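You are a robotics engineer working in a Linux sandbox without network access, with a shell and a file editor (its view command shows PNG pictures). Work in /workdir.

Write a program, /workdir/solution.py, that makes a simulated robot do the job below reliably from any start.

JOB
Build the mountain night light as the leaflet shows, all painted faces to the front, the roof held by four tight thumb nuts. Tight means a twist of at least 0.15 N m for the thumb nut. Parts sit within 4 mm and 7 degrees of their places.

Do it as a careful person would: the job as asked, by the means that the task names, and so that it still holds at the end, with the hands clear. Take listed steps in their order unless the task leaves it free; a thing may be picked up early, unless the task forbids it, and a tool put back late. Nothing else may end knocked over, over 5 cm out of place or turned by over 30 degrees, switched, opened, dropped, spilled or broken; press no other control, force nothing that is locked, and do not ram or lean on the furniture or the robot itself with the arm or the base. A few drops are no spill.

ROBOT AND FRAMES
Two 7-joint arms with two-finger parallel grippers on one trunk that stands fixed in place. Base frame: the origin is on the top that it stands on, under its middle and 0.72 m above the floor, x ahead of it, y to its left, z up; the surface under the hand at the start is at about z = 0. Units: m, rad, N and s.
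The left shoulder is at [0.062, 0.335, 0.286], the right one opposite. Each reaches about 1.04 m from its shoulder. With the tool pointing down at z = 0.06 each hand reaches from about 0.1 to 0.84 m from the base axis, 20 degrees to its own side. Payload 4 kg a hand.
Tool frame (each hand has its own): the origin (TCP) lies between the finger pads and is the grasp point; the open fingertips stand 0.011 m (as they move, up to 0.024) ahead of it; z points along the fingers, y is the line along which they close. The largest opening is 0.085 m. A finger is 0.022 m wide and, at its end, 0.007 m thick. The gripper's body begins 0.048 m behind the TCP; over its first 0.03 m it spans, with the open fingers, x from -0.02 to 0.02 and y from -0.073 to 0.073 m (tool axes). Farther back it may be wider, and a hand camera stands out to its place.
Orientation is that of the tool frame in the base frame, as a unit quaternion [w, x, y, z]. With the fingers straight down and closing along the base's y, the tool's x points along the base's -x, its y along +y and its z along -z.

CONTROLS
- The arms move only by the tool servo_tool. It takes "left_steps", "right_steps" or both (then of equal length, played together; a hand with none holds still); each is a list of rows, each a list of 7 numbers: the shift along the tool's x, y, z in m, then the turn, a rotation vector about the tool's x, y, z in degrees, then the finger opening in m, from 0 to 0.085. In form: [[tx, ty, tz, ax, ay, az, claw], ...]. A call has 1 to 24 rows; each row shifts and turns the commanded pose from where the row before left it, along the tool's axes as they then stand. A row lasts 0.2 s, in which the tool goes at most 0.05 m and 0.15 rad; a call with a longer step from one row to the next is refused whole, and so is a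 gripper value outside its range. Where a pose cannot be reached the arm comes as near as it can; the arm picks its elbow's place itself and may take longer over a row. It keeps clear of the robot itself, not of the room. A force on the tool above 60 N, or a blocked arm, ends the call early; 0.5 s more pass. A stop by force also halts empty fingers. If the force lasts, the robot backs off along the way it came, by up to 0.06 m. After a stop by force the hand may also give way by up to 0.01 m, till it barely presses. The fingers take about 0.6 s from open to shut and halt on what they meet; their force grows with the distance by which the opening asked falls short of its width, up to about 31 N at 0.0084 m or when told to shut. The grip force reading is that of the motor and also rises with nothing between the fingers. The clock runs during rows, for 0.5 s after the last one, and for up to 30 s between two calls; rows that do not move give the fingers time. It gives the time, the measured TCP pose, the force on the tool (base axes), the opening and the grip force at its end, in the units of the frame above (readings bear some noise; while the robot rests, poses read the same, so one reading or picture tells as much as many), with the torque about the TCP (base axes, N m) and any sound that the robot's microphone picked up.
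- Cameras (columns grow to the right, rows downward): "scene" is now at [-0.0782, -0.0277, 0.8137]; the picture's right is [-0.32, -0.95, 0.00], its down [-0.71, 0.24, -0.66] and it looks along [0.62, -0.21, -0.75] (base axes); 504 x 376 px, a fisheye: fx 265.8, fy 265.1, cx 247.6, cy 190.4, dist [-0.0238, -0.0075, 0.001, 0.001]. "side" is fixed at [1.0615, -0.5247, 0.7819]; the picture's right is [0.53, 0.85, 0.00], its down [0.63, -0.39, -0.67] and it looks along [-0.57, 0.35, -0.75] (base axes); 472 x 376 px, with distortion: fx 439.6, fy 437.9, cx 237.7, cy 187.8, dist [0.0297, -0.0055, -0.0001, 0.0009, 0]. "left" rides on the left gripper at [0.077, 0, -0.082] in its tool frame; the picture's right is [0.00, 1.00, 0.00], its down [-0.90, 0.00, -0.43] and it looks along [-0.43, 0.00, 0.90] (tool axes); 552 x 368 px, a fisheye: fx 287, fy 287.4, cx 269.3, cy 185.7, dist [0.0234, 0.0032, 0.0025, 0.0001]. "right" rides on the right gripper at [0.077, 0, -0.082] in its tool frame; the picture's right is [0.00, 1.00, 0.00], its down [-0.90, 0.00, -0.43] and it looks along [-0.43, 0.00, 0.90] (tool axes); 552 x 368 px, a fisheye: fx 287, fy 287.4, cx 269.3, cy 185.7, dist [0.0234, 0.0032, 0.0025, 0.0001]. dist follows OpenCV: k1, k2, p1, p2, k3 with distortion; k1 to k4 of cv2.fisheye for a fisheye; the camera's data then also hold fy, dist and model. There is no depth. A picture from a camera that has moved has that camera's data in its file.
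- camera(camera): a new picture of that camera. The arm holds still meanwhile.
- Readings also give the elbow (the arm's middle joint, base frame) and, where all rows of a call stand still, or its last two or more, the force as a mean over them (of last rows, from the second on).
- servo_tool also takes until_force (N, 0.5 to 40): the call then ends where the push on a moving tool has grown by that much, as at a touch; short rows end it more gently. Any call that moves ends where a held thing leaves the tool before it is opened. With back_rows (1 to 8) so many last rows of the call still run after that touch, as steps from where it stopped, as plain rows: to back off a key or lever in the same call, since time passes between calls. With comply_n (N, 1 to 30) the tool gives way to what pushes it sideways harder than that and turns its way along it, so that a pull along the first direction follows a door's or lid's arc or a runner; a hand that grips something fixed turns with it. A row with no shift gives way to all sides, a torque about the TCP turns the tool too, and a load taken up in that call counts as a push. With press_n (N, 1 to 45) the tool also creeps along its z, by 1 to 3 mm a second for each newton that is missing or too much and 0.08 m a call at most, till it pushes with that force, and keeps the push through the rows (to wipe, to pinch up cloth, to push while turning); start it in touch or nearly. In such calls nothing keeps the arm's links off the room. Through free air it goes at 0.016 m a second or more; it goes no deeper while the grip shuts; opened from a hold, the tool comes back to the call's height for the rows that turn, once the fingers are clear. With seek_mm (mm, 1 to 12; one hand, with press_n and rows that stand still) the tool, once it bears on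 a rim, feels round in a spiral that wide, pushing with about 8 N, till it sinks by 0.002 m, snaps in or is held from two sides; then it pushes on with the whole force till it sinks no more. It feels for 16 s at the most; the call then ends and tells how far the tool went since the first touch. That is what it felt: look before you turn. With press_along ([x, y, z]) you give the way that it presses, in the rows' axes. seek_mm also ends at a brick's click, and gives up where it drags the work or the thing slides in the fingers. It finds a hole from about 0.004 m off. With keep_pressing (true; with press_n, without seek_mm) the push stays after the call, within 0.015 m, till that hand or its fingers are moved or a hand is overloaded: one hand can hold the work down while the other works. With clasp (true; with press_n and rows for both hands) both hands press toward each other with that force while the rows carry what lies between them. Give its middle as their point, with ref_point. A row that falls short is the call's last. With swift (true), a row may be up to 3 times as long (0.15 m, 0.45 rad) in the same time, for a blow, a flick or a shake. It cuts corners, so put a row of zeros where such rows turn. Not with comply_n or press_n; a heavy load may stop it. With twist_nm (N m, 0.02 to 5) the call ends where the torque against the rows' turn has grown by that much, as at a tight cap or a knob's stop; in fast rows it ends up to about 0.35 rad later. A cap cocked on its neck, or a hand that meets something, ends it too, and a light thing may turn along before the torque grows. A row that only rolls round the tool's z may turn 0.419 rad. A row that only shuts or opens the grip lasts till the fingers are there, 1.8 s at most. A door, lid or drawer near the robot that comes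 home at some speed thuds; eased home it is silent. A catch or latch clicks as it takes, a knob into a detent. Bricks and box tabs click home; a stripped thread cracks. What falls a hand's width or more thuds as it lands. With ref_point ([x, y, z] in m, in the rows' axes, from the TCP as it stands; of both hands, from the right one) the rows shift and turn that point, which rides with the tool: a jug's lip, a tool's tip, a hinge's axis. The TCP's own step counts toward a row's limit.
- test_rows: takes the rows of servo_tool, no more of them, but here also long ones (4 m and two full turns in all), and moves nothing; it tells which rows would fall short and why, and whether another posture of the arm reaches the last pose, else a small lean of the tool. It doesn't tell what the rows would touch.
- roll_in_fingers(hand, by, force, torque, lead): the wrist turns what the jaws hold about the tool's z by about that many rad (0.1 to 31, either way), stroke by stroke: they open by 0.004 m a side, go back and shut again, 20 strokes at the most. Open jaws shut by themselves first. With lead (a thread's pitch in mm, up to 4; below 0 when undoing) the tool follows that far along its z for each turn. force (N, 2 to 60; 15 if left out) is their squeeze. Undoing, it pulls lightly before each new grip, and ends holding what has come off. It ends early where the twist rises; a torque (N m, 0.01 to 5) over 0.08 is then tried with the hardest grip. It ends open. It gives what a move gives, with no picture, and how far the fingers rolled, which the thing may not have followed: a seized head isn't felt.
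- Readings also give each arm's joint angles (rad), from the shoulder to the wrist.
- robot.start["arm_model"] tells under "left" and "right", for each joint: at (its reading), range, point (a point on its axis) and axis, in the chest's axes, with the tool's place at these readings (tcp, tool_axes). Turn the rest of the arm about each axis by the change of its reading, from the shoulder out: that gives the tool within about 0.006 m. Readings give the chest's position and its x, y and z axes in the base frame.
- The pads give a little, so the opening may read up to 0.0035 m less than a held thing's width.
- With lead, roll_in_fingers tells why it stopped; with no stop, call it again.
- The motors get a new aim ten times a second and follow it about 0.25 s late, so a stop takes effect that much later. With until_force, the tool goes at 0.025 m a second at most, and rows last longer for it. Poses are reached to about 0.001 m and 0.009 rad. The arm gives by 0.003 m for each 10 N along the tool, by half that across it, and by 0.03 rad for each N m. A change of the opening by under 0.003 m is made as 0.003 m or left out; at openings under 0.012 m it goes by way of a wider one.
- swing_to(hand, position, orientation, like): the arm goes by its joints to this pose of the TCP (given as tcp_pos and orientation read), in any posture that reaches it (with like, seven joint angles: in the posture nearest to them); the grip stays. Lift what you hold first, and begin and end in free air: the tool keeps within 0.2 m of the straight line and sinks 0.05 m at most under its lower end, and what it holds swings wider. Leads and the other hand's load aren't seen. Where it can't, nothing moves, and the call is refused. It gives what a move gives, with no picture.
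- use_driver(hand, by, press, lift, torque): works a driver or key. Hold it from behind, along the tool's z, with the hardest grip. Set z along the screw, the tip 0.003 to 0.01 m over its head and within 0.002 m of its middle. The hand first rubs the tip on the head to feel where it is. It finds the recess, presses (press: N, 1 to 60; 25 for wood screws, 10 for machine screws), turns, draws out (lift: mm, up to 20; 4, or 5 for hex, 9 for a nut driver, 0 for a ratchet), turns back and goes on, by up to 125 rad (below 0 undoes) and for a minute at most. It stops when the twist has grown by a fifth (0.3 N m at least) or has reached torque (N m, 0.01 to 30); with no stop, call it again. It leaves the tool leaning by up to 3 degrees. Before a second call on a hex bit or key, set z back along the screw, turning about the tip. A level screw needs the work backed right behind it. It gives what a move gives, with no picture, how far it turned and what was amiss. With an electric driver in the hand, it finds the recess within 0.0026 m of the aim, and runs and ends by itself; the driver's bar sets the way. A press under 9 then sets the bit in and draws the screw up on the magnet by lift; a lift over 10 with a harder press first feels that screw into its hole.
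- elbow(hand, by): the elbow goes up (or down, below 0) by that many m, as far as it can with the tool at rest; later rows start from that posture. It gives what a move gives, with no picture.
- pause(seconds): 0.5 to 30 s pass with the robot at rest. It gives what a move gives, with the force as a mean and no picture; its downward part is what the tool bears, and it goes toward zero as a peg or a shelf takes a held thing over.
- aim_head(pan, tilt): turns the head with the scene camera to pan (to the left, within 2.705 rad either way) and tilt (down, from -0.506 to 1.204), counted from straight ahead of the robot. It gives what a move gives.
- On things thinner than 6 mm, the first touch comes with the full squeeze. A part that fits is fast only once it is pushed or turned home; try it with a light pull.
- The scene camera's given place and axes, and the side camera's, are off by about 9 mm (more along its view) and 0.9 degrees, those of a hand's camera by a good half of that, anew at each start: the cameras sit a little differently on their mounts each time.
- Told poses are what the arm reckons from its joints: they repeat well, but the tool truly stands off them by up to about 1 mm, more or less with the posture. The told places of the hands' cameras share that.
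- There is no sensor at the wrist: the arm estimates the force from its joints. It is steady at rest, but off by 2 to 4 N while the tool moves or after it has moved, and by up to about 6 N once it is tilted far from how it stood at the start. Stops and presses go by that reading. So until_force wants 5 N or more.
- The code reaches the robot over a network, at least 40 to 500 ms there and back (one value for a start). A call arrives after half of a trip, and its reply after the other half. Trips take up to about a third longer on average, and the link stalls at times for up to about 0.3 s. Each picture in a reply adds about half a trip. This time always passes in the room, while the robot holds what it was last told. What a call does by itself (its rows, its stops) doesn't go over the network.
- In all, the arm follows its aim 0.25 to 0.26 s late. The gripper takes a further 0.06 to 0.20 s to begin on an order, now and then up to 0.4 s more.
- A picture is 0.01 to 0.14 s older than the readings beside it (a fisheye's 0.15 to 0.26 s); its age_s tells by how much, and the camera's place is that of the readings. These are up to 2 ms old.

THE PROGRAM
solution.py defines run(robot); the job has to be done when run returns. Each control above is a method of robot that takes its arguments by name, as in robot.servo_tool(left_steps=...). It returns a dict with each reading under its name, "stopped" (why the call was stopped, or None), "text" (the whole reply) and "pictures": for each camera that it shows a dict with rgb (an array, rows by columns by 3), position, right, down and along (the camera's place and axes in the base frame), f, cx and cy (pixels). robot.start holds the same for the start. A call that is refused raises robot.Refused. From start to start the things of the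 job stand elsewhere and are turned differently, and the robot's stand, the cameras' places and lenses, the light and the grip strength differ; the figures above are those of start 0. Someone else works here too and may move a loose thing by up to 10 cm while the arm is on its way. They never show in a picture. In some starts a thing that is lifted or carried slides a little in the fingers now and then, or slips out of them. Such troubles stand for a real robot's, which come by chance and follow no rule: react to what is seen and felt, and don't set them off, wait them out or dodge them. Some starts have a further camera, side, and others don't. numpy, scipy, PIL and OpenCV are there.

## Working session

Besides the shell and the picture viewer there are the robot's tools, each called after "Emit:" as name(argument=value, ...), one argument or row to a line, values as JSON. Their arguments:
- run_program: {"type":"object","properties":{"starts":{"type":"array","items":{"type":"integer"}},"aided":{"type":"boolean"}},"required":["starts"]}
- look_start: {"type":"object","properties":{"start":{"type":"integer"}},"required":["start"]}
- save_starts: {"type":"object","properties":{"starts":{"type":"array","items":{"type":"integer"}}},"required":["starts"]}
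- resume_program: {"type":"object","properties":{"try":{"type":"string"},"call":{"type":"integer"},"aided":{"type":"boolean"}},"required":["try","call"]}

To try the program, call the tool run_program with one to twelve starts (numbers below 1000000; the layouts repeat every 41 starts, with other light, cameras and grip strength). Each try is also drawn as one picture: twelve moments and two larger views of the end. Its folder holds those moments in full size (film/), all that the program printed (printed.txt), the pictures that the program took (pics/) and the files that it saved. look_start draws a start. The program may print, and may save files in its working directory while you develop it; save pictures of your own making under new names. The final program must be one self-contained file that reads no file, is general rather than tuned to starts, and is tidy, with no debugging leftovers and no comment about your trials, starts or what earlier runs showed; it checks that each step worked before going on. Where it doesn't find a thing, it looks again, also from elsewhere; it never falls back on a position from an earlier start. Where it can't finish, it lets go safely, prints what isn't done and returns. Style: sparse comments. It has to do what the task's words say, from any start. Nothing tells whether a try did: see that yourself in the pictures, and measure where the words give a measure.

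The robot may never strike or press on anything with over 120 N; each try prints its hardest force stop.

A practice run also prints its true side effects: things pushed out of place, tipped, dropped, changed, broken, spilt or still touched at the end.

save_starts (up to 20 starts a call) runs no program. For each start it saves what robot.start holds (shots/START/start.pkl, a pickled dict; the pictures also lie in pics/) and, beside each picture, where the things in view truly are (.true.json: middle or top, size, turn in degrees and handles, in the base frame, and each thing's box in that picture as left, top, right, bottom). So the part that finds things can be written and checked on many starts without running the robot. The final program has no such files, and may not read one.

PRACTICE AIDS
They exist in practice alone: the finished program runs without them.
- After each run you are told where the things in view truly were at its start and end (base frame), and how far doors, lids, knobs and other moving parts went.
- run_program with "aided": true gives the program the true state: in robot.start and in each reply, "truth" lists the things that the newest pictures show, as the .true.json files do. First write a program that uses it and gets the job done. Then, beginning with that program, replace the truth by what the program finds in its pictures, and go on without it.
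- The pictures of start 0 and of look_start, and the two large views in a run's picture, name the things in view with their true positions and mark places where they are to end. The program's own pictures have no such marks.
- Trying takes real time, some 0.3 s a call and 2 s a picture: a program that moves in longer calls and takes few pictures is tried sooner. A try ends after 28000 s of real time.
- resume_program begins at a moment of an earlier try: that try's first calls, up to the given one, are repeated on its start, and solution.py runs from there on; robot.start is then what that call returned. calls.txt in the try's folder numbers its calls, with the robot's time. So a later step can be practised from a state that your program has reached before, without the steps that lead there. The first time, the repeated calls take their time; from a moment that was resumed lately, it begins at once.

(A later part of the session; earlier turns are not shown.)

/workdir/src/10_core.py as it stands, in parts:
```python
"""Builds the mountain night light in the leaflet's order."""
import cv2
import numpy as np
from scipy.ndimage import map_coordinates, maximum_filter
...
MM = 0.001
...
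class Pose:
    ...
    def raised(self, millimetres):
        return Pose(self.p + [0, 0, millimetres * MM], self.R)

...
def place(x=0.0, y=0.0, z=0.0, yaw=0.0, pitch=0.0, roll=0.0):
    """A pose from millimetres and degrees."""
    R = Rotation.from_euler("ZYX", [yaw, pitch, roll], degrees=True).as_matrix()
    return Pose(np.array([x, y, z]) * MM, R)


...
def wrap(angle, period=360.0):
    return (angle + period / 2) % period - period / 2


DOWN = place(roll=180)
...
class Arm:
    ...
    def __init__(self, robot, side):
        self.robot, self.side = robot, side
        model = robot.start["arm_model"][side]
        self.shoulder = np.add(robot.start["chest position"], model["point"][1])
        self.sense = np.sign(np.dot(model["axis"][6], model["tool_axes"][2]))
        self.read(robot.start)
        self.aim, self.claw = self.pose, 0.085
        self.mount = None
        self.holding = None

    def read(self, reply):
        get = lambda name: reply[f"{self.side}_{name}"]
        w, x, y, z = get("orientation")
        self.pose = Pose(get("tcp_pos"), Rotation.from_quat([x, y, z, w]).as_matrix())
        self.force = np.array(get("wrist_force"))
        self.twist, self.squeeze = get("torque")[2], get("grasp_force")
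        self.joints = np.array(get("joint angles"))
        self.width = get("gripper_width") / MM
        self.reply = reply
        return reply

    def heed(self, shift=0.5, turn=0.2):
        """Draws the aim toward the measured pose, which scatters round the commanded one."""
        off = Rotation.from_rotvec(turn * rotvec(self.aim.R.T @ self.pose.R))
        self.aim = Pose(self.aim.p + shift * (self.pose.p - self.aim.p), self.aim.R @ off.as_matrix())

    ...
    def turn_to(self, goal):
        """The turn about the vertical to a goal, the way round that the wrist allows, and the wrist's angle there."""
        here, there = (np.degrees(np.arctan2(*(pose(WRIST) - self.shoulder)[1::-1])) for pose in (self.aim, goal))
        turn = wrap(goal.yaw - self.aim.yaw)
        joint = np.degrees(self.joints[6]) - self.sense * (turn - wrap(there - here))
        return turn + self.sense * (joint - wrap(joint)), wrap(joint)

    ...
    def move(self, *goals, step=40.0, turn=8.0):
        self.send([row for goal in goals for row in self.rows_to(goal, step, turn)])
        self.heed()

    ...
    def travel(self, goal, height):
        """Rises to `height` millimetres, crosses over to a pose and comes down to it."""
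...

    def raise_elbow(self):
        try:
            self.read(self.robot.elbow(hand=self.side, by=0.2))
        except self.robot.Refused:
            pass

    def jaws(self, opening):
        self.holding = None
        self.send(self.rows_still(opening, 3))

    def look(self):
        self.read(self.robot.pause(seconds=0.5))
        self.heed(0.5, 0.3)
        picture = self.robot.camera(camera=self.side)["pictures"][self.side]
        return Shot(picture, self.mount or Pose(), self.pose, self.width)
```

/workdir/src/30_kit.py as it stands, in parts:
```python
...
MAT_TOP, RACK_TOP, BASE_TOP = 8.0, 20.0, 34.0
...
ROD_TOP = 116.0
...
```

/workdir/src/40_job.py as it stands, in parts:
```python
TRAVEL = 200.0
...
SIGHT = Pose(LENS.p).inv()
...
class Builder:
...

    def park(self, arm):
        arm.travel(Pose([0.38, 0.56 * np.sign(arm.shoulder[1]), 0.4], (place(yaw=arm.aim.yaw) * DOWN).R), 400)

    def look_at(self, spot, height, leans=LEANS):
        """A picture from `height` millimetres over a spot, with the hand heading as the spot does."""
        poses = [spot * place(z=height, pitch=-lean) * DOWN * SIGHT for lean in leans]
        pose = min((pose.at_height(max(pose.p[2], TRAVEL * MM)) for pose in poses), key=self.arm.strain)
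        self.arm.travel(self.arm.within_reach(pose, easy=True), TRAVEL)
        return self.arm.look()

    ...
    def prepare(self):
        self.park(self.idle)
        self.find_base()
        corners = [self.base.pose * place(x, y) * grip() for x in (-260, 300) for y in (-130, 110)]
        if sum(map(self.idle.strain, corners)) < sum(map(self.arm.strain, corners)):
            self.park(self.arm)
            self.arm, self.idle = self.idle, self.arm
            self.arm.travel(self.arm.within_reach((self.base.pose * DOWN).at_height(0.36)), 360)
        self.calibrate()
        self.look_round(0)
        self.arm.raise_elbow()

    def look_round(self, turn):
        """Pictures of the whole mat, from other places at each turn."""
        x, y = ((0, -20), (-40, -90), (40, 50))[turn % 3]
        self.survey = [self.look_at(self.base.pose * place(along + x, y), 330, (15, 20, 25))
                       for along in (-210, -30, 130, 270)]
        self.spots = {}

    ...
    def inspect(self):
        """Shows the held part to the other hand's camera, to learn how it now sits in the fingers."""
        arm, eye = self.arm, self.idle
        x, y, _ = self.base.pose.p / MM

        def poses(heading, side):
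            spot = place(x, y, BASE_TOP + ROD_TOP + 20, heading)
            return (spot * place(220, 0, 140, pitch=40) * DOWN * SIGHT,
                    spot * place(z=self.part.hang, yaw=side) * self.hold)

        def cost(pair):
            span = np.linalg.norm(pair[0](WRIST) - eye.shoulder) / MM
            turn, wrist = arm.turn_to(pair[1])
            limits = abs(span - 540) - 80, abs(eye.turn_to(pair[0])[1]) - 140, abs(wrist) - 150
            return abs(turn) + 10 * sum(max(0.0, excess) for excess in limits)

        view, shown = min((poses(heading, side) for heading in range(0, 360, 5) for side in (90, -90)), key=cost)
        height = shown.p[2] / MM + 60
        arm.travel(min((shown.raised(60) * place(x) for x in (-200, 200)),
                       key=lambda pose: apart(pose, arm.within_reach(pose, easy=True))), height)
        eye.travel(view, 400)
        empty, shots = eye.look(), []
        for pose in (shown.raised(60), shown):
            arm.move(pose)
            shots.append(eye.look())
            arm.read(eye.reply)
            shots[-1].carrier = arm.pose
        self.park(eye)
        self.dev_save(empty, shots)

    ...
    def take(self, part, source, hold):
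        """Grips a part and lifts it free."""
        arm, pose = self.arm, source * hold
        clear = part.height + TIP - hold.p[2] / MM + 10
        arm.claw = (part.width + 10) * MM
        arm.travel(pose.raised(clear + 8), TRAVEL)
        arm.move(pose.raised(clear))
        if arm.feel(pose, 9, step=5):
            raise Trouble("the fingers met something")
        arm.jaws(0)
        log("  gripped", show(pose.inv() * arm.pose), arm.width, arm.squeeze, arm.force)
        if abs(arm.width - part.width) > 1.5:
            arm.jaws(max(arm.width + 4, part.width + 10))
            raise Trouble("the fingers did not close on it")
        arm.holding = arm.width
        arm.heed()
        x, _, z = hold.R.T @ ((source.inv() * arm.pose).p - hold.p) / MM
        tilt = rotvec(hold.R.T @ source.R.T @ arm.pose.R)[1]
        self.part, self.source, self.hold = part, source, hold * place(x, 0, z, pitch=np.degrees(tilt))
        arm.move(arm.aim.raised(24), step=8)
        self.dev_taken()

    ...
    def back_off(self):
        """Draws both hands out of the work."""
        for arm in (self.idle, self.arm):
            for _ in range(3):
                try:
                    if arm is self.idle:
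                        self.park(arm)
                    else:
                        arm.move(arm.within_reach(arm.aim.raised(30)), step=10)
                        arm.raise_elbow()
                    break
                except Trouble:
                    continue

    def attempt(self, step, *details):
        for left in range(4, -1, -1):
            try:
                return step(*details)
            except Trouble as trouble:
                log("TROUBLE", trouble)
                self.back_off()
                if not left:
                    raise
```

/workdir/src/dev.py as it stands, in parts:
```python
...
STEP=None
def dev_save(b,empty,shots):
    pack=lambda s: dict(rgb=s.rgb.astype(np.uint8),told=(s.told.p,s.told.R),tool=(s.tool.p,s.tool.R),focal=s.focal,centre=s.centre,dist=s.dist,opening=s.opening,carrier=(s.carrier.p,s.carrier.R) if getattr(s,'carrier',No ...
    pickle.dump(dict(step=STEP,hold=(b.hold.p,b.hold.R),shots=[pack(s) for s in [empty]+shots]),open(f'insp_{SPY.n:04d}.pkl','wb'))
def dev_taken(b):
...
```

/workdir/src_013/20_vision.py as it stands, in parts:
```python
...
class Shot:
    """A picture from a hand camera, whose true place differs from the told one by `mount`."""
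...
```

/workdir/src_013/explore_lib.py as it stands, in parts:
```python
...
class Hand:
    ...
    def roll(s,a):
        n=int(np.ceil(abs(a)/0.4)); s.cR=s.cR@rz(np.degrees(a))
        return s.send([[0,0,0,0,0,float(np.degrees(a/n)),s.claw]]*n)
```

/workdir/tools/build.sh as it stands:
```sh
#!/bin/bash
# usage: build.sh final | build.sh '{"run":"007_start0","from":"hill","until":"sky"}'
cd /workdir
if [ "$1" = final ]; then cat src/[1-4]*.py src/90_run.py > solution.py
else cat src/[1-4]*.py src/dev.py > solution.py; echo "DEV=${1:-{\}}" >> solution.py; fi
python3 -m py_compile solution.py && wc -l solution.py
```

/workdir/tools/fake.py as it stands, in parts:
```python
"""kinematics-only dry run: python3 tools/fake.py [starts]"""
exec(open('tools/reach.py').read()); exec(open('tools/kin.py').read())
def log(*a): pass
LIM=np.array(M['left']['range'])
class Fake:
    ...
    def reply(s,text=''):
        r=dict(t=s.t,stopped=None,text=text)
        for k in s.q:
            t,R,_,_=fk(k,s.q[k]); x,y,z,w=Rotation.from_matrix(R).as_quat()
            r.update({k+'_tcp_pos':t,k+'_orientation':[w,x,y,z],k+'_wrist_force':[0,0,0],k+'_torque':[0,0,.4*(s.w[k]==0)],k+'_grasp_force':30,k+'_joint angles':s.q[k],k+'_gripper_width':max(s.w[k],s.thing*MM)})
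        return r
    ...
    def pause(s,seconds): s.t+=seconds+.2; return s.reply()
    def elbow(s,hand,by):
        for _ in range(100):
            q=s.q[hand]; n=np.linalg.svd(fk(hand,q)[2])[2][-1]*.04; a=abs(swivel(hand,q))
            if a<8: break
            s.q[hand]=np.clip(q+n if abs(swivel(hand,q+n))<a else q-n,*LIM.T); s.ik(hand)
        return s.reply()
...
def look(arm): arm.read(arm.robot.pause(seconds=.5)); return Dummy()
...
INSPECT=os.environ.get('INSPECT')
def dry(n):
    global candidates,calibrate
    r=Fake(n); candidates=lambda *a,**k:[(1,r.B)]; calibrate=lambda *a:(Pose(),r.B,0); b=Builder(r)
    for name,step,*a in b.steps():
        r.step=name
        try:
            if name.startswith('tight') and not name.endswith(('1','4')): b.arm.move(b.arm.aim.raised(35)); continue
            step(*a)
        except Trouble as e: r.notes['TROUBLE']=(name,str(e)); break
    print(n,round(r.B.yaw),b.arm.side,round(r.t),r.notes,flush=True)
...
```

```bash
cd /workdir && python3 - <<'E'
p='src/40_job.py'; s=open(p).read()
a=s.index("        x, y, _ = self.base.pose.p / MM\n\n        def poses"); b=s.index("        self.park(eye)")
s=s[:a]+'''        spot = place(*self.base.pose.p[:2] / MM, BASE_TOP + ROD_TOP + 20, eye.rest.yaw)
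        shown = min((spot * place(z=self.part.hang, yaw=side) * self.hold for side in (90, -90)),
                    key=lambda pose: abs(arm.turn_to(pose)[0]) + 100 * max(0.0, abs(arm.turn_to(pose)[1]) - 165))
        arm.travel(shown, shown.p[2] / MM)
        eye.travel(spot * place(220, 0, 140, pitch=40) * DOWN * SIGHT, 400)
        shots = []
        for pose in (shown, shown.raised(60)):
            arm.move(pose)
            shots.append(eye.look())
            arm.read(eye.reply)
            shots[-1].carrier = arm.pose
'''+s[b:]
s=s.replace("self.dev_save(empty, shots)","self.dev_save(shots)")
a=s.index("    def park("); b=s.index("    def look_at")
s=s[:a]+s[b:]
s=s.replace("self.park(self.idle)","self.idle.park()").replace("self.park(self.arm)","self.arm.park()").replace("self.park(eye)","eye.park()").replace("self.park(arm)","arm.park()")
s=s.replace('''            try:
                return step(*details)''','''            try:
                if self.arm.reversed and not self.arm.holding:
                    self.arm.park()
                return step(*details)''')
open(p,'w').write(s)
p='src/10_core.py'; s=open(p).read()
s=s.replace('''        self.read(robot.start)
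''','''        self.rest = place(380, 560 * np.sign(self.shoulder[1]), 400, 80 * np.sign(self.shoulder[1])) * DOWN
        self.read(robot.start)
''')
s=s.replace('''        self.joints = np.array(get("joint angles"))
''','''        self.joints = np.array(get("joint angles"))
        self.reversed = self.joints[1] < 0 and abs(self.joints[0]) > 1.0
''')
s=s.replace('''    def raise_elbow(self):
        try:
            self.read(self.robot.elbow(hand=self.side, by=0.2))
        except self.robot.Refused:
            pass
''','''    def raise_elbow(self):
        with suppress(self.robot.Refused):
            self.read(self.robot.elbow(hand=self.side, by=0.2))

    def park(self):
        """Goes out of the way, and turns the shoulder back if it has come to face the rear."""
        self.travel(self.rest, 400)
        if self.reversed:
            like = wrap(self.joints * [1, -1, 1, 1, 1, 1, 1] + [np.pi, 0, np.pi, 0, 0, 0, 0], 2 * np.pi)
            quaternion = np.roll(Rotation.from_matrix(self.rest.R).as_quat(), 1)
            with suppress(self.robot.Refused):
                self.read(self.robot.swing_to(hand=self.side, position=self.rest.p.tolist(),
                                              orientation=quaternion.tolist(), like=like.tolist()))
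            self.heed(1.0, 1.0)
''')
s=s.replace('import cv2\n','from contextlib import suppress\n\nimport cv2\n')
open(p,'w').write(s)
p='src/dev.py'; s=open(p).read()
s=s.replace("def dev_save(b,empty,shots)","def dev_save(b,shots)").replace("[empty]+shots","shots")
open(p,'w').write(s)
p='tools/fake.py'; s=open(p).read()
s=s.replace("    def elbow(s","    def swing_to(s,hand,like,**k): s.q[hand]=np.array(like); s.notes.setdefault('unflip',[]).append(s.step); return s.reply()\n    def elbow(s").replace("            step(*a)\n","            b.attempt(step,*a)\n").replace("def log(*a): pass","def log(*a):\n    if a[0]=='TROUBLE': print(*a)")
open(p,'w').write(s)
E
(time python3 tools/fake.py 19 15 8 14 4 ) > /tmp/a.txt 2>&1 & INSPECT=1 python3 tools/fake.py 19 5 8 2 15 2>&1 | tail -20; wait; cat /tmp/a.txt
```

```text
19 2 right 1185 {'jump': (40, 'title plate'), 'swivel': (111, 'tightening nut 3'), 'j6': (117, 'tightening nut 4'), '-j6': (-26, 'tent'), '-j2': (24, 'left screen'), 'flip': ('right', 'title plate'), 'unflip': ['right screen']}
5 -2 right 1167 {'jump': (43, 'title plate'), 'swivel': (82, 'tightening nut 4'), 'j6': (107, 'pillar 2'), '-j6': (-21, 'hill'), '-j2': (10, 'mountain'), 'flip': ('right', 'hill')}
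8 50 left 1118 {'jump': (15, 'title plate'), 'swivel': (68, 'survey'), 'j6': (100, 'pillar 4'), '-j6': (-14, 'light bar'), '-j2': (1, 'survey'), 'flip': ('right', 'survey')}
2 41 left 1100 {'jump': (15, 'title plate'), 'swivel': (66, 'survey'), 'j6': (101, 'survey'), '-j6': (-15, 'light bar'), '-j2': (1, 'survey'), 'flip': ('right', 'survey')}
15 5 right 1179 {'jump': (33, 'sky'), 'swivel': (110, 'tightening nut 1'), 'j6': (117, 'tightening nut 4'), '-j6': (-26, 'title plate'), '-j2': (51, 'sky'), 'flip': ('right', 'title plate'), 'unflip': ['left screen']}
19 2 right 888 {'jump': (40, 'title plate'), 'swivel': (84, 'tightening nut 4'), 'j6': (104, 'pillar 4'), '-j6': (-26, 'tent'), '-j2': (16, 'sky'), 'flip': ('right', 'title plate')}
15 5 right 905 {'jump': (30, 'forest'), 'swivel': (110, 'tightening nut 4'), 'j6': (117, 'tightening nut 4'), '-j6': (-26, 'title plate'), '-j2': (48, 'sky'), 'flip': ('right', 'title plate'), 'unflip': ['left screen']}
8 50 left 860 {'jump': (12, 'pine'), 'swivel': (68, 'survey'), 'j6': (100, 'pillar 4'), '-j6': (-14, 'light bar'), '-j2': (1, 'survey'), 'flip': ('right', 'survey')}
14 -1 right 896 {'jump': (39, 'title plate'), 'swivel': (87, 'tightening nut 4'), 'j6': (106, 'pillar 3'), '-j6': (-27, 'tent'), '-j2': (43, 'right screen'), 'flip': ('right', 'title plate'), 'unflip': ['right screen', 'pillar 1']}
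4 3 right 907 {'jump': (24, 'mountain'), 'swivel': (110, 'tightening nut 4'), 'j6': (117, 'tightening nut 4'), '-j6': (-27, 'title plate'), '-j2': (42, 'mountain'), 'flip': ('right', 'title plate'), 'unflip': ['light bar']}

real	0m17.718s
user	0m17.646s
sys	0m0.044s
```

```bash
cd /workdir && python3 - <<'E'
p='src/40_job.py'; s=open(p).read()
s=s.replace('''        arm.travel(pose.raised(clear + 8), TRAVEL)
''','''        arm.travel(pose.raised(clear + 8), TRAVEL)
        arm.raise_elbow()
''')
s=s.replace("        self.look_round(0)\n        self.arm.raise_elbow()\n","        self.look_round(0)\n        self.arm.raise_elbow()\n")
open(p,'w').write(s)
E
python3 tools/fake.py 15 4 ; tools/build.sh '{"inspect":1,"undo":1}'
```

```text
15 5 right 890 {'jump': (20, 'roof'), 'swivel': (34, 'tightening nut 4'), 'j6': (103, 'pillar 3'), '-j6': (-26, 'title plate'), '-j2': (11, 'mountain'), 'flip': ('right', 'title plate')}
4 3 right 891 {'jump': (20, 'pillar 3'), 'swivel': (34, 'survey'), 'j6': (107, 'survey'), '-j6': (-26, 'hill'), '-j2': (11, 'mountain'), 'flip': ('right', 'title plate')}
1123 solution.py
```

Emit:
run_program(
  starts=[8,15,9,12,60],
  aided=true,
)

```text
start 8: the program ran to its end; ended at 670 s after 443 calls; force stops 0; side effects: none; picture: runs/015_start8/film.png
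truly, at the start (base frame, m): night light base middle [0.477, 0.042, 0.079], turned 50.0 degrees; title plate middle [0.415, -0.219, 0.022], turned 50.0 degrees; tent figure middle [0.574, -0.04, 0.029], turned 50.0 degrees; pine figure middle [0.537, -0.084, 0.035], turned 50.0 degrees; cabin figure middle [0.613, 0.006, 0.03], turned 50.0 degrees; forest panel middle [0.386, -0.195, 0.037], turned 50.0 degrees; hill panel middle [0.358, -0.171, 0.042], turned 50.0 degrees; mountain panel middle [0.329, -0.148, 0.054], turned 50.0 degrees; sky panel middle [0.301, -0.124, 0.063], turned 50.0 degrees; side screen middle [0.271, -0.099, 0.063], turned 50.0 degrees; side screen middle [0.241, -0.074, 0.063], turned 50.0 degrees; light bar middle [0.389, 0.116, 0.021], turned 50.0 degrees; night light roof middle [0.575, 0.247, 0.034], turned 50.0 degrees; corner pillar middle [0.617, 0.12, 0.058], turned 50.0 degrees; corner pillar middle [0.648, 0.157, 0.058], turned 50.0 degrees; corner pillar middle [0.679, 0.194, 0.058], turned 50.0 degrees
truly, at the end (base frame, m): night light base middle [0.477, 0.042, 0.079], turned 50.0 degrees; title plate middle [0.523, 0.003, 0.036], turned 50.0 degrees; tent figure middle [0.507, 0.017, 0.043], turned 50.0 degrees; pine figure middle [0.48, -0.015, 0.049], turned 50.0 degrees; cabin figure middle [0.533, 0.048, 0.044], turned 50.0 degrees; forest panel middle [0.491, 0.03, 0.051], turned 50.0 degrees; hill panel middle [0.476, 0.044, 0.056], turned 50.0 degrees; mountain panel middle [0.46, 0.056, 0.068], turned 50.0 degrees; sky panel middle [0.301, -0.124, 0.063], turned 50.0 degrees; side screen middle [0.271, -0.099, 0.063], turned 50.0 degrees; side screen middle [0.241, -0.074, 0.063], turned 50.0 degrees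; light bar middle [0.443, 0.07, 0.04], turned 50.0 degrees; night light roof middle [0.575, 0.247, 0.034], turned 50.0 degrees; corner pillar middle [0.617, 0.12, 0.058], turned 50.0 degrees; corner pillar middle [0.648, 0.157, 0.058], turned 50.0 degrees; corner pillar middle [0.679, 0.194, 0.058], turned 50.0 degrees
light bar cate(bar, place(20))
    ~~~~~~~~~~~^^^^^^^^^^^^^^^^
  File "solution.py", line 712, in locate
    raise Trouble(f"the {thing.name} is not in sight")
<run_path>.Trouble: the light bar is not in sight

start 15: the program ran to its end; ended at 1516 s after 790 calls; force stops 0; side effects: none; picture: runs/015_start15/film.png
truly, at the start (base frame, m): night light base middle [0.472, -0.136, 0.079], turned 5.0 degrees; title plate middle [0.244, -0.278, 0.022], turned 5.0 degrees; tent figure middle [0.484, -0.263, 0.029], turned 5.0 degrees; pine figure middle [0.426, -0.268, 0.035], turned 5.0 degrees; cabin figure middle [0.544, -0.257, 0.03], turned 5.0 degrees; forest panel middle [0.241, -0.241, 0.037], turned 5.0 degrees; hill panel middle [0.237, -0.204, 0.042], turned 5.0 degrees; mountain panel middle [0.234, -0.167, 0.054], turned 5.0 degrees; sky panel middle [0.231, -0.13, 0.063], turned 5.0 degrees; side screen middle [0.227, -0.092, 0.063], turned 5.0 degrees; side screen middle [0.223, -0.053, 0.063], turned 5.0 degrees; light bar middle [0.462, -0.022, 0.021], turned 5.0 degrees; night light roof middle [0.686, -0.059, 0.034], turned 5.0 degrees; corner pillar middle [0.627, -0.179, 0.058], turned 5.0 degrees; corner pillar middle [0.675, -0.175, 0.058], turned 5.0 degrees; corner pillar middle [0.722, -0.17, 0.058], turned 5.0 degrees
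truly, at the end (base frame, m): night light base middle [0.472, -0.139, 0.079], turned 2.0 degrees; title plate middle [0.474, -0.199, 0.036], turned 2.0 degrees; tent figure middle [0.474, -0.178, 0.043], turned 2.0 degrees; pine figure middle [0.432, -0.179, 0.049], turned 2.0 degrees; cabin figure middle [0.514, -0.177, 0.044], turned 1.0 degrees; forest panel middle [0.473, -0.157, 0.051], turned 2.0 degrees; hill panel middle [0.473, -0.137, 0.056], turned 1.0 degrees; mountain panel middle [0.472, -0.117, 0.068], turned 1.0 degrees; sky panel middle [0.471, -0.08, 0.077], turned 2.0 degrees; side screen middle [0.394, -0.141, 0.077], turned 91.0 degrees; side screen middle [0.55, -0.137, 0.077], turned 92.0 degrees; light bar middle [0.471, -0.098, 0.035], turned 2.0 degrees; night light roof middle [0.472, -0.14, 0.147], turned 1.0 degrees; corner pillar middle [0.393, -0.083, 0.084], turned 2.0 degrees; corner pillar middle [0.549, -0.08, 0.084], turned 3.0 degrees; corner pillar middle [0.396, -0.199, 0.084], turned 3.0 degrees
ALL DONE

start 9: the program ran to its end; ended at 2719 s after 1489 calls; force stops 0; side effects: none; picture: runs/015_start9/film.png
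truly, at the start (base frame, m): night light base middle [0.497, -0.136, 0.079], turned 6.0 degrees; title plate middle [0.27, -0.279, 0.022], turned 6.0 degrees; tent figure middle [0.51, -0.262, 0.029], turned 6.0 degrees; pine figure middle [0.452, -0.268, 0.035], turned 6.0 degrees; cabin figure middle [0.569, -0.256, 0.03], turned 6.0 degrees; forest panel middle [0.266, -0.242, 0.037], turned 6.0 degrees; hill panel middle [0.263, -0.206, 0.042], turned 6.0 degrees; mountain panel middle [0.259, -0.169, 0.054], turned 6.0 degrees; sky panel middle [0.255, -0.132, 0.063], turned 6.0 degrees; side screen middle [0.251, -0.093, 0.063], turned 6.0 degrees; side screen middle [0.248, -0.054, 0.063], turned 6.0 degrees; light bar middle [0.485, -0.021, 0.021], turned 6.0 degrees; night light roof middle [0.71, -0.057, 0.034], turned 6.0 degrees; corner pillar middle [0.652, -0.177, 0.058], turned 6.0 degrees; corner pillar middle [0.7, -0.173, 0.058], turned 6.0 degrees; corner pillar middle [0.747, -0.168, 0.058], turned 6.0 degrees
truly, at the end (base frame, m): night light base middle [0.486, -0.128, 0.079], turned -6.0 degrees; title plate middle [0.48, -0.188, 0.036], turned -6.0 degrees; tent figure middle [0.482, -0.167, 0.043], turned -6.0 degrees; pine figure middle [0.44, -0.162, 0.049], turned -6.0 degrees; cabin figure middle [0.522, -0.171, 0.044], turned -6.0 degrees; forest panel middle [0.484, -0.146, 0.051], turned -6.0 degrees; hill panel middle [0.486, -0.126, 0.056], turned -7.0 degrees; mountain panel middle [0.488, -0.106, 0.068], turned -6.0 degrees; sky panel middle [0.492, -0.069, 0.077], turned -6.0 degrees; side screen middle [0.408, -0.12, 0.077], turned 84.0 degrees; side screen middle [0.563, -0.137, 0.077], turned 84.0 degrees; light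 bar middle [0.49, -0.088, 0.035], turned -6.0 degrees; night light roof middle [0.485, -0.128, 0.147], turned -6.0 degrees; corner pillar middle [0.402, -0.177, 0.084], turned 0.0 degrees; corner pillar middle [0.415, -0.061, 0.084], turned -2.0 degrees; corner pillar middle [0.557, -0.194, 0.084], turned 7.0 degrees
nut 4  953, in set_nut
    self.locate(nut)
    ~~~~~~~~~~~^^^^^
  File "solution.py", line 712, in locate
    raise Trouble(f"the {thing.name} is not in sight")
<run_path>.Trouble: the nut is not in sight

start 12: the program ran to its end; ended at 1153 s after 711 calls; force stops 0; side effects: light left is still touched; picture: runs/015_start12/film.png
truly, at the start (base frame, m): night light base middle [0.45, -0.012, 0.079], turned 46.0 degrees; title plate middle [0.368, -0.267, 0.022], turned 46.0 degrees; tent figure middle [0.54, -0.101, 0.029], turned 46.0 degrees; pine figure middle [0.5, -0.142, 0.035], turned 46.0 degrees; cabin figure middle [0.582, -0.058, 0.03], turned 46.0 degrees; forest panel middle [0.341, -0.242, 0.037], turned 46.0 degrees; hill panel middle [0.315, -0.216, 0.042], turned 46.0 degrees; mountain panel middle [0.288, -0.19, 0.054], turned 46.0 degrees; sky panel middle [0.262, -0.164, 0.063], turned 46.0 degrees; side screen middle [0.234, -0.137, 0.063], turned 46.0 degrees; side screen middle [0.206, -0.11, 0.063], turned 46.0 degrees; light bar middle [0.367, 0.068, 0.021], turned 46.0 degrees; night light roof middle [0.562, 0.185, 0.034], turned 46.0 degrees; corner pillar middle [0.595, 0.056, 0.058], turned 46.0 degrees; corner pillar middle [0.629, 0.09, 0.058], turned 46.0 degrees; corner pillar middle [0.662, 0.124, 0.058], turned 46.0 degrees
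truly, at the end (base frame, m): night light base middle [0.45, -0.012, 0.079], turned 46.0 degrees; title plate middle [0.493, -0.054, 0.036], turned 45.0 degrees; tent figure middle [0.478, -0.04, 0.043], turned 46.0 degrees; pine figure middle [0.449, -0.069, 0.049], turned 46.0 degrees; cabin figure middle [0.506, -0.011, 0.044], turned 46.0 degrees; forest panel middle [0.459, -0.029, 0.06], turned 46.0 degrees; hill panel middle [0.448, -0.011, 0.056], turned 46.0 degrees; mountain panel middle [0.434, 0.003, 0.068], turned 46.0 degrees; sky panel middle [0.407, 0.029, 0.077], turned 46.0 degrees; side screen middle [0.45, -0.012, 0.294], turned 10.0 degrees; side screen middle [0.206, -0.11, 0.063], turned 46.0 degrees; light bar middle [0.42, 0.016, 0.035], turned 46.0 degrees; night light roof middle [0.563, 0.185, 0.034], turned 46.0 degrees; corner pillar middle [0.595, 0.055, 0.058], turned 46.0 degrees; corner pillar middle [0.629, 0.09, 0.058], turned 46.0 degrees; corner pillar middle [0.662, 0.124, 0.058], turned 46.0 degrees
left screen y", line 861, in set_sheet
    self.insert(slot, TAB)
    ~~~~~~~~~~~^^^^^^^^^^^
  File "solution.py", line 846, in insert
    raise Trouble("it does not go in")
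<run_path>.Trouble: it does not go in

start 60: the program ran to its end; ended at 480 s after 224 calls; force stops 0; side effects: none; picture: runs/015_start60/film.png
truly, at the start (base frame, m): night light base middle [0.449, -0.168, 0.079], turned 2.0 degrees; title plate middle [0.213, -0.295, 0.022], turned 2.0 degrees; tent figure middle [0.453, -0.295, 0.029], turned 2.0 degrees; pine figure middle [0.395, -0.296, 0.035], turned 2.0 degrees; cabin figure middle [0.513, -0.293, 0.03], turned 2.0 degrees; forest panel middle [0.211, -0.258, 0.037], turned 2.0 degrees; hill panel middle [0.21, -0.221, 0.042], turned 2.0 degrees; mountain panel middle [0.209, -0.184, 0.054], turned 2.0 degrees; sky panel middle [0.208, -0.147, 0.063], turned 2.0 degrees; side screen middle [0.207, -0.108, 0.063], turned 2.0 degrees; side screen middle [0.206, -0.069, 0.063], turned 2.0 degrees; light bar middle [0.445, -0.053, 0.021], turned 2.0 degrees; night light roof middle [0.667, -0.104, 0.034], turned 2.0 degrees; corner pillar middle [0.6, -0.22, 0.058], turned 2.0 degrees; corner pillar middle [0.648, -0.218, 0.058], turned 2.0 degrees; corner pillar middle [0.696, -0.217, 0.058], turned 2.0 degrees
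truly, at the end (base frame, m): night light base middle [0.449, -0.168, 0.079], turned 2.0 degrees; title plate middle [0.451, -0.228, 0.036], turned 2.0 degrees; tent figure middle [0.45, -0.206, 0.043], turned 2.0 degrees; pine figure middle [0.408, -0.208, 0.049], turned 1.0 degrees; cabin figure middle [0.49, -0.206, 0.044], turned 1.0 degrees; forest panel middle [0.18, -0.305, 0.022], turned -14.0 degrees; hill panel middle [0.21, -0.221, 0.042], turned 2.0 degrees; mountain panel middle [0.209, -0.184, 0.054], turned 2.0 degrees; sky panel middle [0.208, -0.147, 0.063], turned 2.0 degrees; side screen middle [0.207, -0.108, 0.063], turned 2.0 degrees; side screen middle [0.206, -0.069, 0.063], turned 2.0 degrees; light bar middle [0.445, -0.053, 0.021], turned 2.0 degrees; night light roof middle [0.667, -0.104, 0.034], turned 2.0 degrees; corner pillar middle [0.6, -0.22, 0.058], turned 2.0 degrees; corner pillar middle [0.648, -0.218, 0.058], turned 2.0 degrees; corner pillar middle [0.696, -0.217, 0.058], turned 2.0 degrees
forest ^^^^^^^^^^^^^^^^^^^^^^^^^^^^^^^^^^^^^^^^^^^^^^^^^^^^^^
  File "solution.py", line 781, in take
    raise Trouble("the fingers did not close on it")
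<run_path>.Trouble: the fingers did not close on it
```

```bash
cd /workdir; cat > tools/lg.sh <<'E'
#!/bin/bash
# lg.sh run "step" : compact log of one step
sed -n "/== $2\$/,/^.*== /p" /workdir/runs/$1/log.txt | grep -v "search\|File\|\^^\|~~" | sed 's/  */ /g; s/\[ /[/g; s/ \]/]/g; s/ \[\[.*//' | cut -c1-${3:-130}
E
chmod +x tools/lg.sh
grep -H TROUBLE runs/015*/log.txt | cut -c6-140; tools/lg.sh 015_start8 "light bar" | head -14; tools/lg.sh 015_start12 forest;  tools/lg.sh 015_start60 forest | head -6
```

```text
015_start12/log.txt:[104 186s] TROUBLE it slipped out of the fingers
015_start12/log.txt:[177 302s] TROUBLE it slipped out of the fingers
015_start12/log.txt:[249 420s] TROUBLE it slipped out of the fingers
015_start12/log.txt:[468 769s] TROUBLE it does not go in
015_start12/log.txt:[528 864s] TROUBLE it does not go in
015_start12/log.txt:[588 958s] TROUBLE it does not go in
015_start12/log.txt:[648 1055s] TROUBLE it does not go in
015_start12/log.txt:[708 1149s] TROUBLE it does not go in
015_start60/log.txt:[166 348s] TROUBLE it slipped out of the fingers
015_start60/log.txt:[179 380s] TROUBLE the fingers did not close on it
015_start60/log.txt:[193 412s] TROUBLE the fingers did not close on it
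015_start60/log.txt:[207 444s] TROUBLE the fingers did not close on it
015_start60/log.txt:[221 475s] TROUBLE the fingers did not close on it
015_start8/log.txt:[281 454s] TROUBLE it did not drop into its pocket
015_start8/log.txt:[323 509s] TROUBLE the light bar is not in sight
015_start8/log.txt:[362 560s] TROUBLE the light bar is not in sight
015_start8/log.txt:[401 610s] TROUBLE the light bar is not in sight
015_start8/log.txt:[440 664s] TROUBLE the light bar is not in sight
015_start9/log.txt:[332 538s] TROUBLE it does not go in
015_start9/log.txt:[549 874s] TROUBLE it does not go in
015_start9/log.txt:[1030 1658s] TROUBLE it slipped out of the fingers
015_start9/log.txt:[1078 1819s] TROUBLE stopped in row 16 (right hand): the held thing left the tool; the commanded pose is now the mea
015_start9/log.txt:[1088 1837s] TROUBLE stopped in row 9 (right hand): the held thing left the tool; the commanded pose is now the meas
015_start9/log.txt:[1154 2038s] TROUBLE the fingers did not close on it
015_start9/log.txt:[1330 2502s] TROUBLE the nut is not in sight
015_start9/log.txt:[1369 2554s] TROUBLE the nut is not in sight
015_start9/log.txt:[1408 2608s] TROUBLE the nut is not in sight
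015_start9/log.txt:[1447 2660s] TROUBLE the nut is not in sight
015_start9/log.txt:[1486 2713s] TROUBLE the nut is not in sight
[245 399s] == light bar
[248 404s] refit light bar [0.69 0.58 -0.16 0.45 0. 0.] 1.0 144 [0.07 0.04 0.27 0. 0. 0.09]
[248 404s] chose [4.62 0. 15.06 0. -8. 180.] 0.0
[253 412s] gripped [0.32 0.25 0.11 0.16 -0.05 0.17] 15.2 28.5 [-1.2 1.8 0.9]
[266 431s] refit base [-0.02 0.09 -0.48 0.08 0. 0.] 0.99 374 [0.04 0.04 0.19 0. 0. 0.03]
[269 435s] refit base [0.13 -0.59 -0.6 0.04 0. 0.] 0.88 216 [0.03 0.04 0.15 0. 0. 0.04]
[272 442s] entry (0, 0) 5 [0.89 0.57 4.56] [0. 1.6 1.]
[275 446s] entry (0, 0) 5 [0.59 -0.32 0.06] [-1.7 1.6 1.9]
[281 454s] bar [0.1 -2.43 0.96 0.28 -5.87 -0.01] 0.36
[281 454s] TROUBLE it did not drop into its pocket
[287 460s] refit light bar [1.97 -1.43 -0.01 0.11 0. 0.] 0.01 144 [1.22 1.64 0.3 0. 0. 1.]
[323 509s] TROUBLE the light bar is not in sight
[362 560s] TROUBLE the light bar is not in sight
[401 610s] TROUBLE the light bar is not in sight
[167 286s] == forest
[170 291s] refit panel rack [0.12 -0.09 0. -0.01 0. 0.] 0.98 124 [0.08 0.07 0.25 0. 0. 0.04]
[170 291s] chose [-21. 0. 30.3 0. 0. 180.] 0.0
[175 299s] gripped [-0.19 -0.01 0.2 -0.1 0.17 -0.19] 4.0 30.1 [1.5 1.2 1.2]
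[177 302s] TROUBLE it slipped out of the fingers
[183 308s] refit panel rack [0.04 0.21 0.02 -0.03 0. 0.] 0.99 120 [0.08 0.07 0.25 0. 0. 0.04]
[183 308s] chose [-21. 0. 30.3 0. 0. 180.] 0.0
[188 317s] gripped [-0.12 -0.57 -0.2 -0.13 0.06 -0.15] 4.0 30.3 [2. -1. 0.1]
[201 338s] refit base [-0.43 -0.35 -0.02 0.02 0. 0.] 0.97 625 [0.04 0.03 0.12 0. 0. 0.03]
[204 342s] refit base [0.28 0.23 -0.28 -0.04 0. 0.] 0.98 485 [0.03 0.03 0.07 0. 0. 0.02]
[208 352s] entry (0, 0) 5 [-0. -0.27 0.3] [0.4 -0.9 1.2]
[210 355s] == hill
[155 324s] == forest
[158 328s] refit panel rack [-0.39 -0.09 0.24 -0.16 0. 0.] 0.87 127 [0.21 0.1 0.24 0. 0. 0.04]
[158 328s] chose [-16.92 -0. 31.6 180. -24. 180.] 0.44
[164 344s] gripped [-0.37 0.25 0.38 -0.14 -0.1 0.31] 4.1 41.5 [0.3 -0.7 0.1]
[166 348s] TROUBLE it slipped out of the fingers
[172 361s] refit panel rack [0.29 -0.01 0.21 0.01 0. 0.] 0.78 134 [0.23 0.1 0.25 0. 0. 0.04]
```

```bash
cd /workdir && grep "==" runs/015_start9/log.txt | tr '\n' ' ' | sed 's/== //g'; echo; for s in "nut 1" "tightening nut 1" "nut 2" ; do tools/lg.sh 015_start9 "$s" | grep -v chose| head -19; done; tools/lg.sh 015_start15 "tightening nut 4" 330 | tail -12
```

```text
[0 0s] survey [33 54s] title plate [65 115s] pine [96 170s] tent [126 215s] cabin [671 1061s] forest [702 1115s] hill [733 1167s] mountain [763 1213s] light bar [801 1271s] sky [831 1320s] left screen [861 1370s] right screen [882 1403s] pillar 1 [912 1456s] pillar 2 [930 1490s] pillar 3 [948 1519s] pillar 4 [975 1565s] roof [1008 1623s] nut 1 [1062 1710s] tightening nut 1 [1145 2023s] nut 2 [1177 2073s] tightening nut 2 [1221 2231s] nut 3 [1250 2279s] tightening nut 3 [1294 2454s] nut 4 
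[1008 1623s] == nut 1
[1011 1627s] refit nut [0.32 -0.48 -0.03 0. 0. 0.] 0.96 48 [0.09 0.09 0.3 0. 0. 0.]
[1016 1634s] gripped [-0.4 0.21 0.2 0.28 -0.12 -0.23] 22.8 21.1 [0.2 -0.8 0.3]
[1029 1655s] refit base [-0.46 -0.81 -0.08 0.04 0. 0.] 0.98 270 [0.06 0.03 0.26 0. 0. 0.04]
[1030 1658s] TROUBLE it slipped out of the fingers
[1036 1666s] refit nut [0. 0. 0. 0. 0. 0.] 0.0 48 [2. 2. 0.3 0. 0. 0.]
[1039 1669s] refit nut [0.21 -0.52 -0.02 0. 0. 0.] 0.92 48 [0.09 0.09 0.3 0. 0. 0.]
[1044 1676s] gripped [-0.32 -0.57 -0.4 0.28 -0.11 0.] 22.8 20.5 [1.7 -0.5 0.7]
[1057 1696s] refit base [-0.24 -0.22 -0.16 -0.04 0. 0.] 0.98 274 [0.06 0.03 0.26 0. 0. 0.04]
[1061 1708s] entry (0, 0) 5 [-0.68 0.28 5.7] [0.7 0.8 1.2]
[1062 1710s] == tightening nut 1
[1062 1710s] == tightening nut 1
[1064 1722s] stroke [-0.82 -0.83 -1.7] [-2.5 -2.6 -0.3] -0.31 -0.25 22.4 2.2
[1066 1733s] stroke [-0.68 0.17 -1.8] [-1. 1.7 0.3] -0.11 -0.25 22.8 4.1
[1068 1749s] stroke [-0.99 -0.12 -0.3] [-2.8 -2.2 2.1] -0.34 -0.35 22.4 4.0
[1070 1765s] stroke [-1.21 -0.51 -0.8] [-0.9 0.3 0.8] -0.14 -0.35 22.4 4.6
[1072 1776s] stroke [-2.33 -1.06 -0.7] [-2.5 -2.1 1.4] -0.2 -0.03 22.8 4.4
[1074 1793s] stroke [-1.89 -0.08 -0.2] [-2.3 2.6 0.2] -0.23 -0.3 22.8 5.4
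[1076 1808s] stroke [-2.1 -0.17 0.] [-1.8 0.1 1.] -0.35 -0.25 22.8 4.2
[1078 1819s] TROUBLE stopped in row 16 (right hand): the held thing left the tool; the commanded pose is now the measured one
[1085 1826s] refit base [3.03 0.19 0.12 -0.45 0. 0.] 0.71 236 [0.33 0.03 0.27 0. 0. 0.05]
[1088 1837s] TROUBLE stopped in row 9 (right hand): the held thing left the tool; the commanded pose is now the measured one
[1094 1844s] refit base [-7.49 4.91 0.09 -3.43 0. 0.] 0.12 274 [0.18 0.17 0.27 0. 0. 0.14]
[1097 1848s] refit base [1.18 -0.5 -0.11 1.24 0. 0.] 0.93 274 [0.06 0.04 0.27 0. 0. 0.05]
[1100 1851s] refit base [0.13 0.33 -0.07 0.03 0. 0.] 0.95 249 [0.07 0.03 0.27 0. 0. 0.05]
[1103 1868s] stroke [-0.51 0.13 -1.5] [-2.1 -1.4 0.5] -0.12 -0.26 22.4 4.0
[1105 1884s] stroke [-0.45 -0.47 -1.8] [-1.4 -0.2 1.2] -0.23 0.01 22.8 5.3
[1107 1900s] stroke [-0.59 -0.08 0.7] [-1.9 -0.3 1.] -0.23 0.01 22.8 4.4
[1109 1911s] stroke [-0.75 -0.5 0.5] [-1. 2. 0.3] -0.38 -0.09 22.8 4.0
[1111 1927s] stroke [-0.91 0.09 -0.1] [-0.7 2.1 0.4] -0.15 -0.09 22.8 3.8
[1145 2023s] == nut 2
[1148 2029s] refit nut [0.75 -0.51 -0.02 0. 0. 0.] 0.94 48 [0.1 0.09 0.3 0. 0. 0.]
[1153 2037s] gripped [0.19 -0.11 0.21 0.13 0.06 -0.27] 0.0 16.9 [-0.1 0.5 0.5]
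[1154 2038s] TROUBLE the fingers did not close on it
[1160 2044s] refit nut [0. 0. 0. 0. 0. 0.] 0.0 48 [2. 2. 0.3 0. 0. 0.]
[1163 2047s] refit nut [0.68 -0.38 -0.02 0. 0. 0.] 1.0 48 [0.09 0.09 0.3 0. 0. 0.]
[1168 2054s] gripped [0.38 0.11 -0.6 -0.18 -0.11 0.] 22.8 20.8 [1.3 0.2 -0.8]
[1172 2060s] refit base [-1.41 1.7 -0.12 -0.38 0. 0.] 0.98 260 [0.06 0.04 0.26 0. 0. 0.05]
[1176 2072s] entry (0, 0) 5 [0.64 0.85 5.5] [3.1 2.2 2.]
[1177 2073s] == tightening nut 2
[717 1418s] stroke [0.14 -1. -0.2] [-1.4 -3.8 1.2] 0.1 -0.29 22.4 19.0
[719 1429s] stroke [0.78 -0.13 0.7] [1.4 0.9 -0.2] 0.14 -0.18 22.7 17.5
[727 1442s] twists [0.09 -0.09]
[731 1446s] twists [0.18 0.03]
[734 1449s] twists [0.16 0.]
[737 1452s] twists [0.28 0.05]
[740 1455s] twists [0.22 -0.02]
[741 1457s] tight? 0.11 0.17
[744 1464s] proud -0.2 [-1.2 0.4 1.]
[758 1482s] undo 32 [0.17 -0.07]
[783 1507s] undo 0 [-0.01 -0.22]
[790 1516s] real 3634.89
```

```bash
cd /workdir && cat >> tools/runs.py <<'E'
def insp(f):
    d=pickle.load(open(f,'rb')); shots=[]
    for k in d['shots']:
        R=k['told'][1]; s=Shot(dict(rgb=k['rgb'],position=k['told'][0],right=R[:,0],down=R[:,1],along=R[:,2],f=k['focal'][0],fy=k['focal'][1],cx=k['centre'][0],cy=k['centre'][1],dist=k['dist']),Pose(),Pose(*k['tool']),k['opening'])
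        s.carrier=k['carrier'] and Pose(*k['carrier']); shots.append(s)
    return d['step'],Pose(*d['hold']),shots
E
python3 - <<'E'
exec(open('/workdir/tools/runs.py').read())
ims=[]
for run,names in (('015_start15',('sky','pine')),('015_start12',('mountain','title plate'))):
    for n in names:
        for f in sorted(glob.glob(f'runs/{run}/insp_*')):
            st,h,sh=insp(f)
            if st==n: ims.append(sh[n in('pine','title plate')].rgb.astype(np.uint8)[::-1,::-1]); break
cv2.imwrite('view/a.png',np.vstack([np.hstack(ims[i:i+2]) for i in (0,2)])[...,::-1])
E
```

```text
(no output)
```

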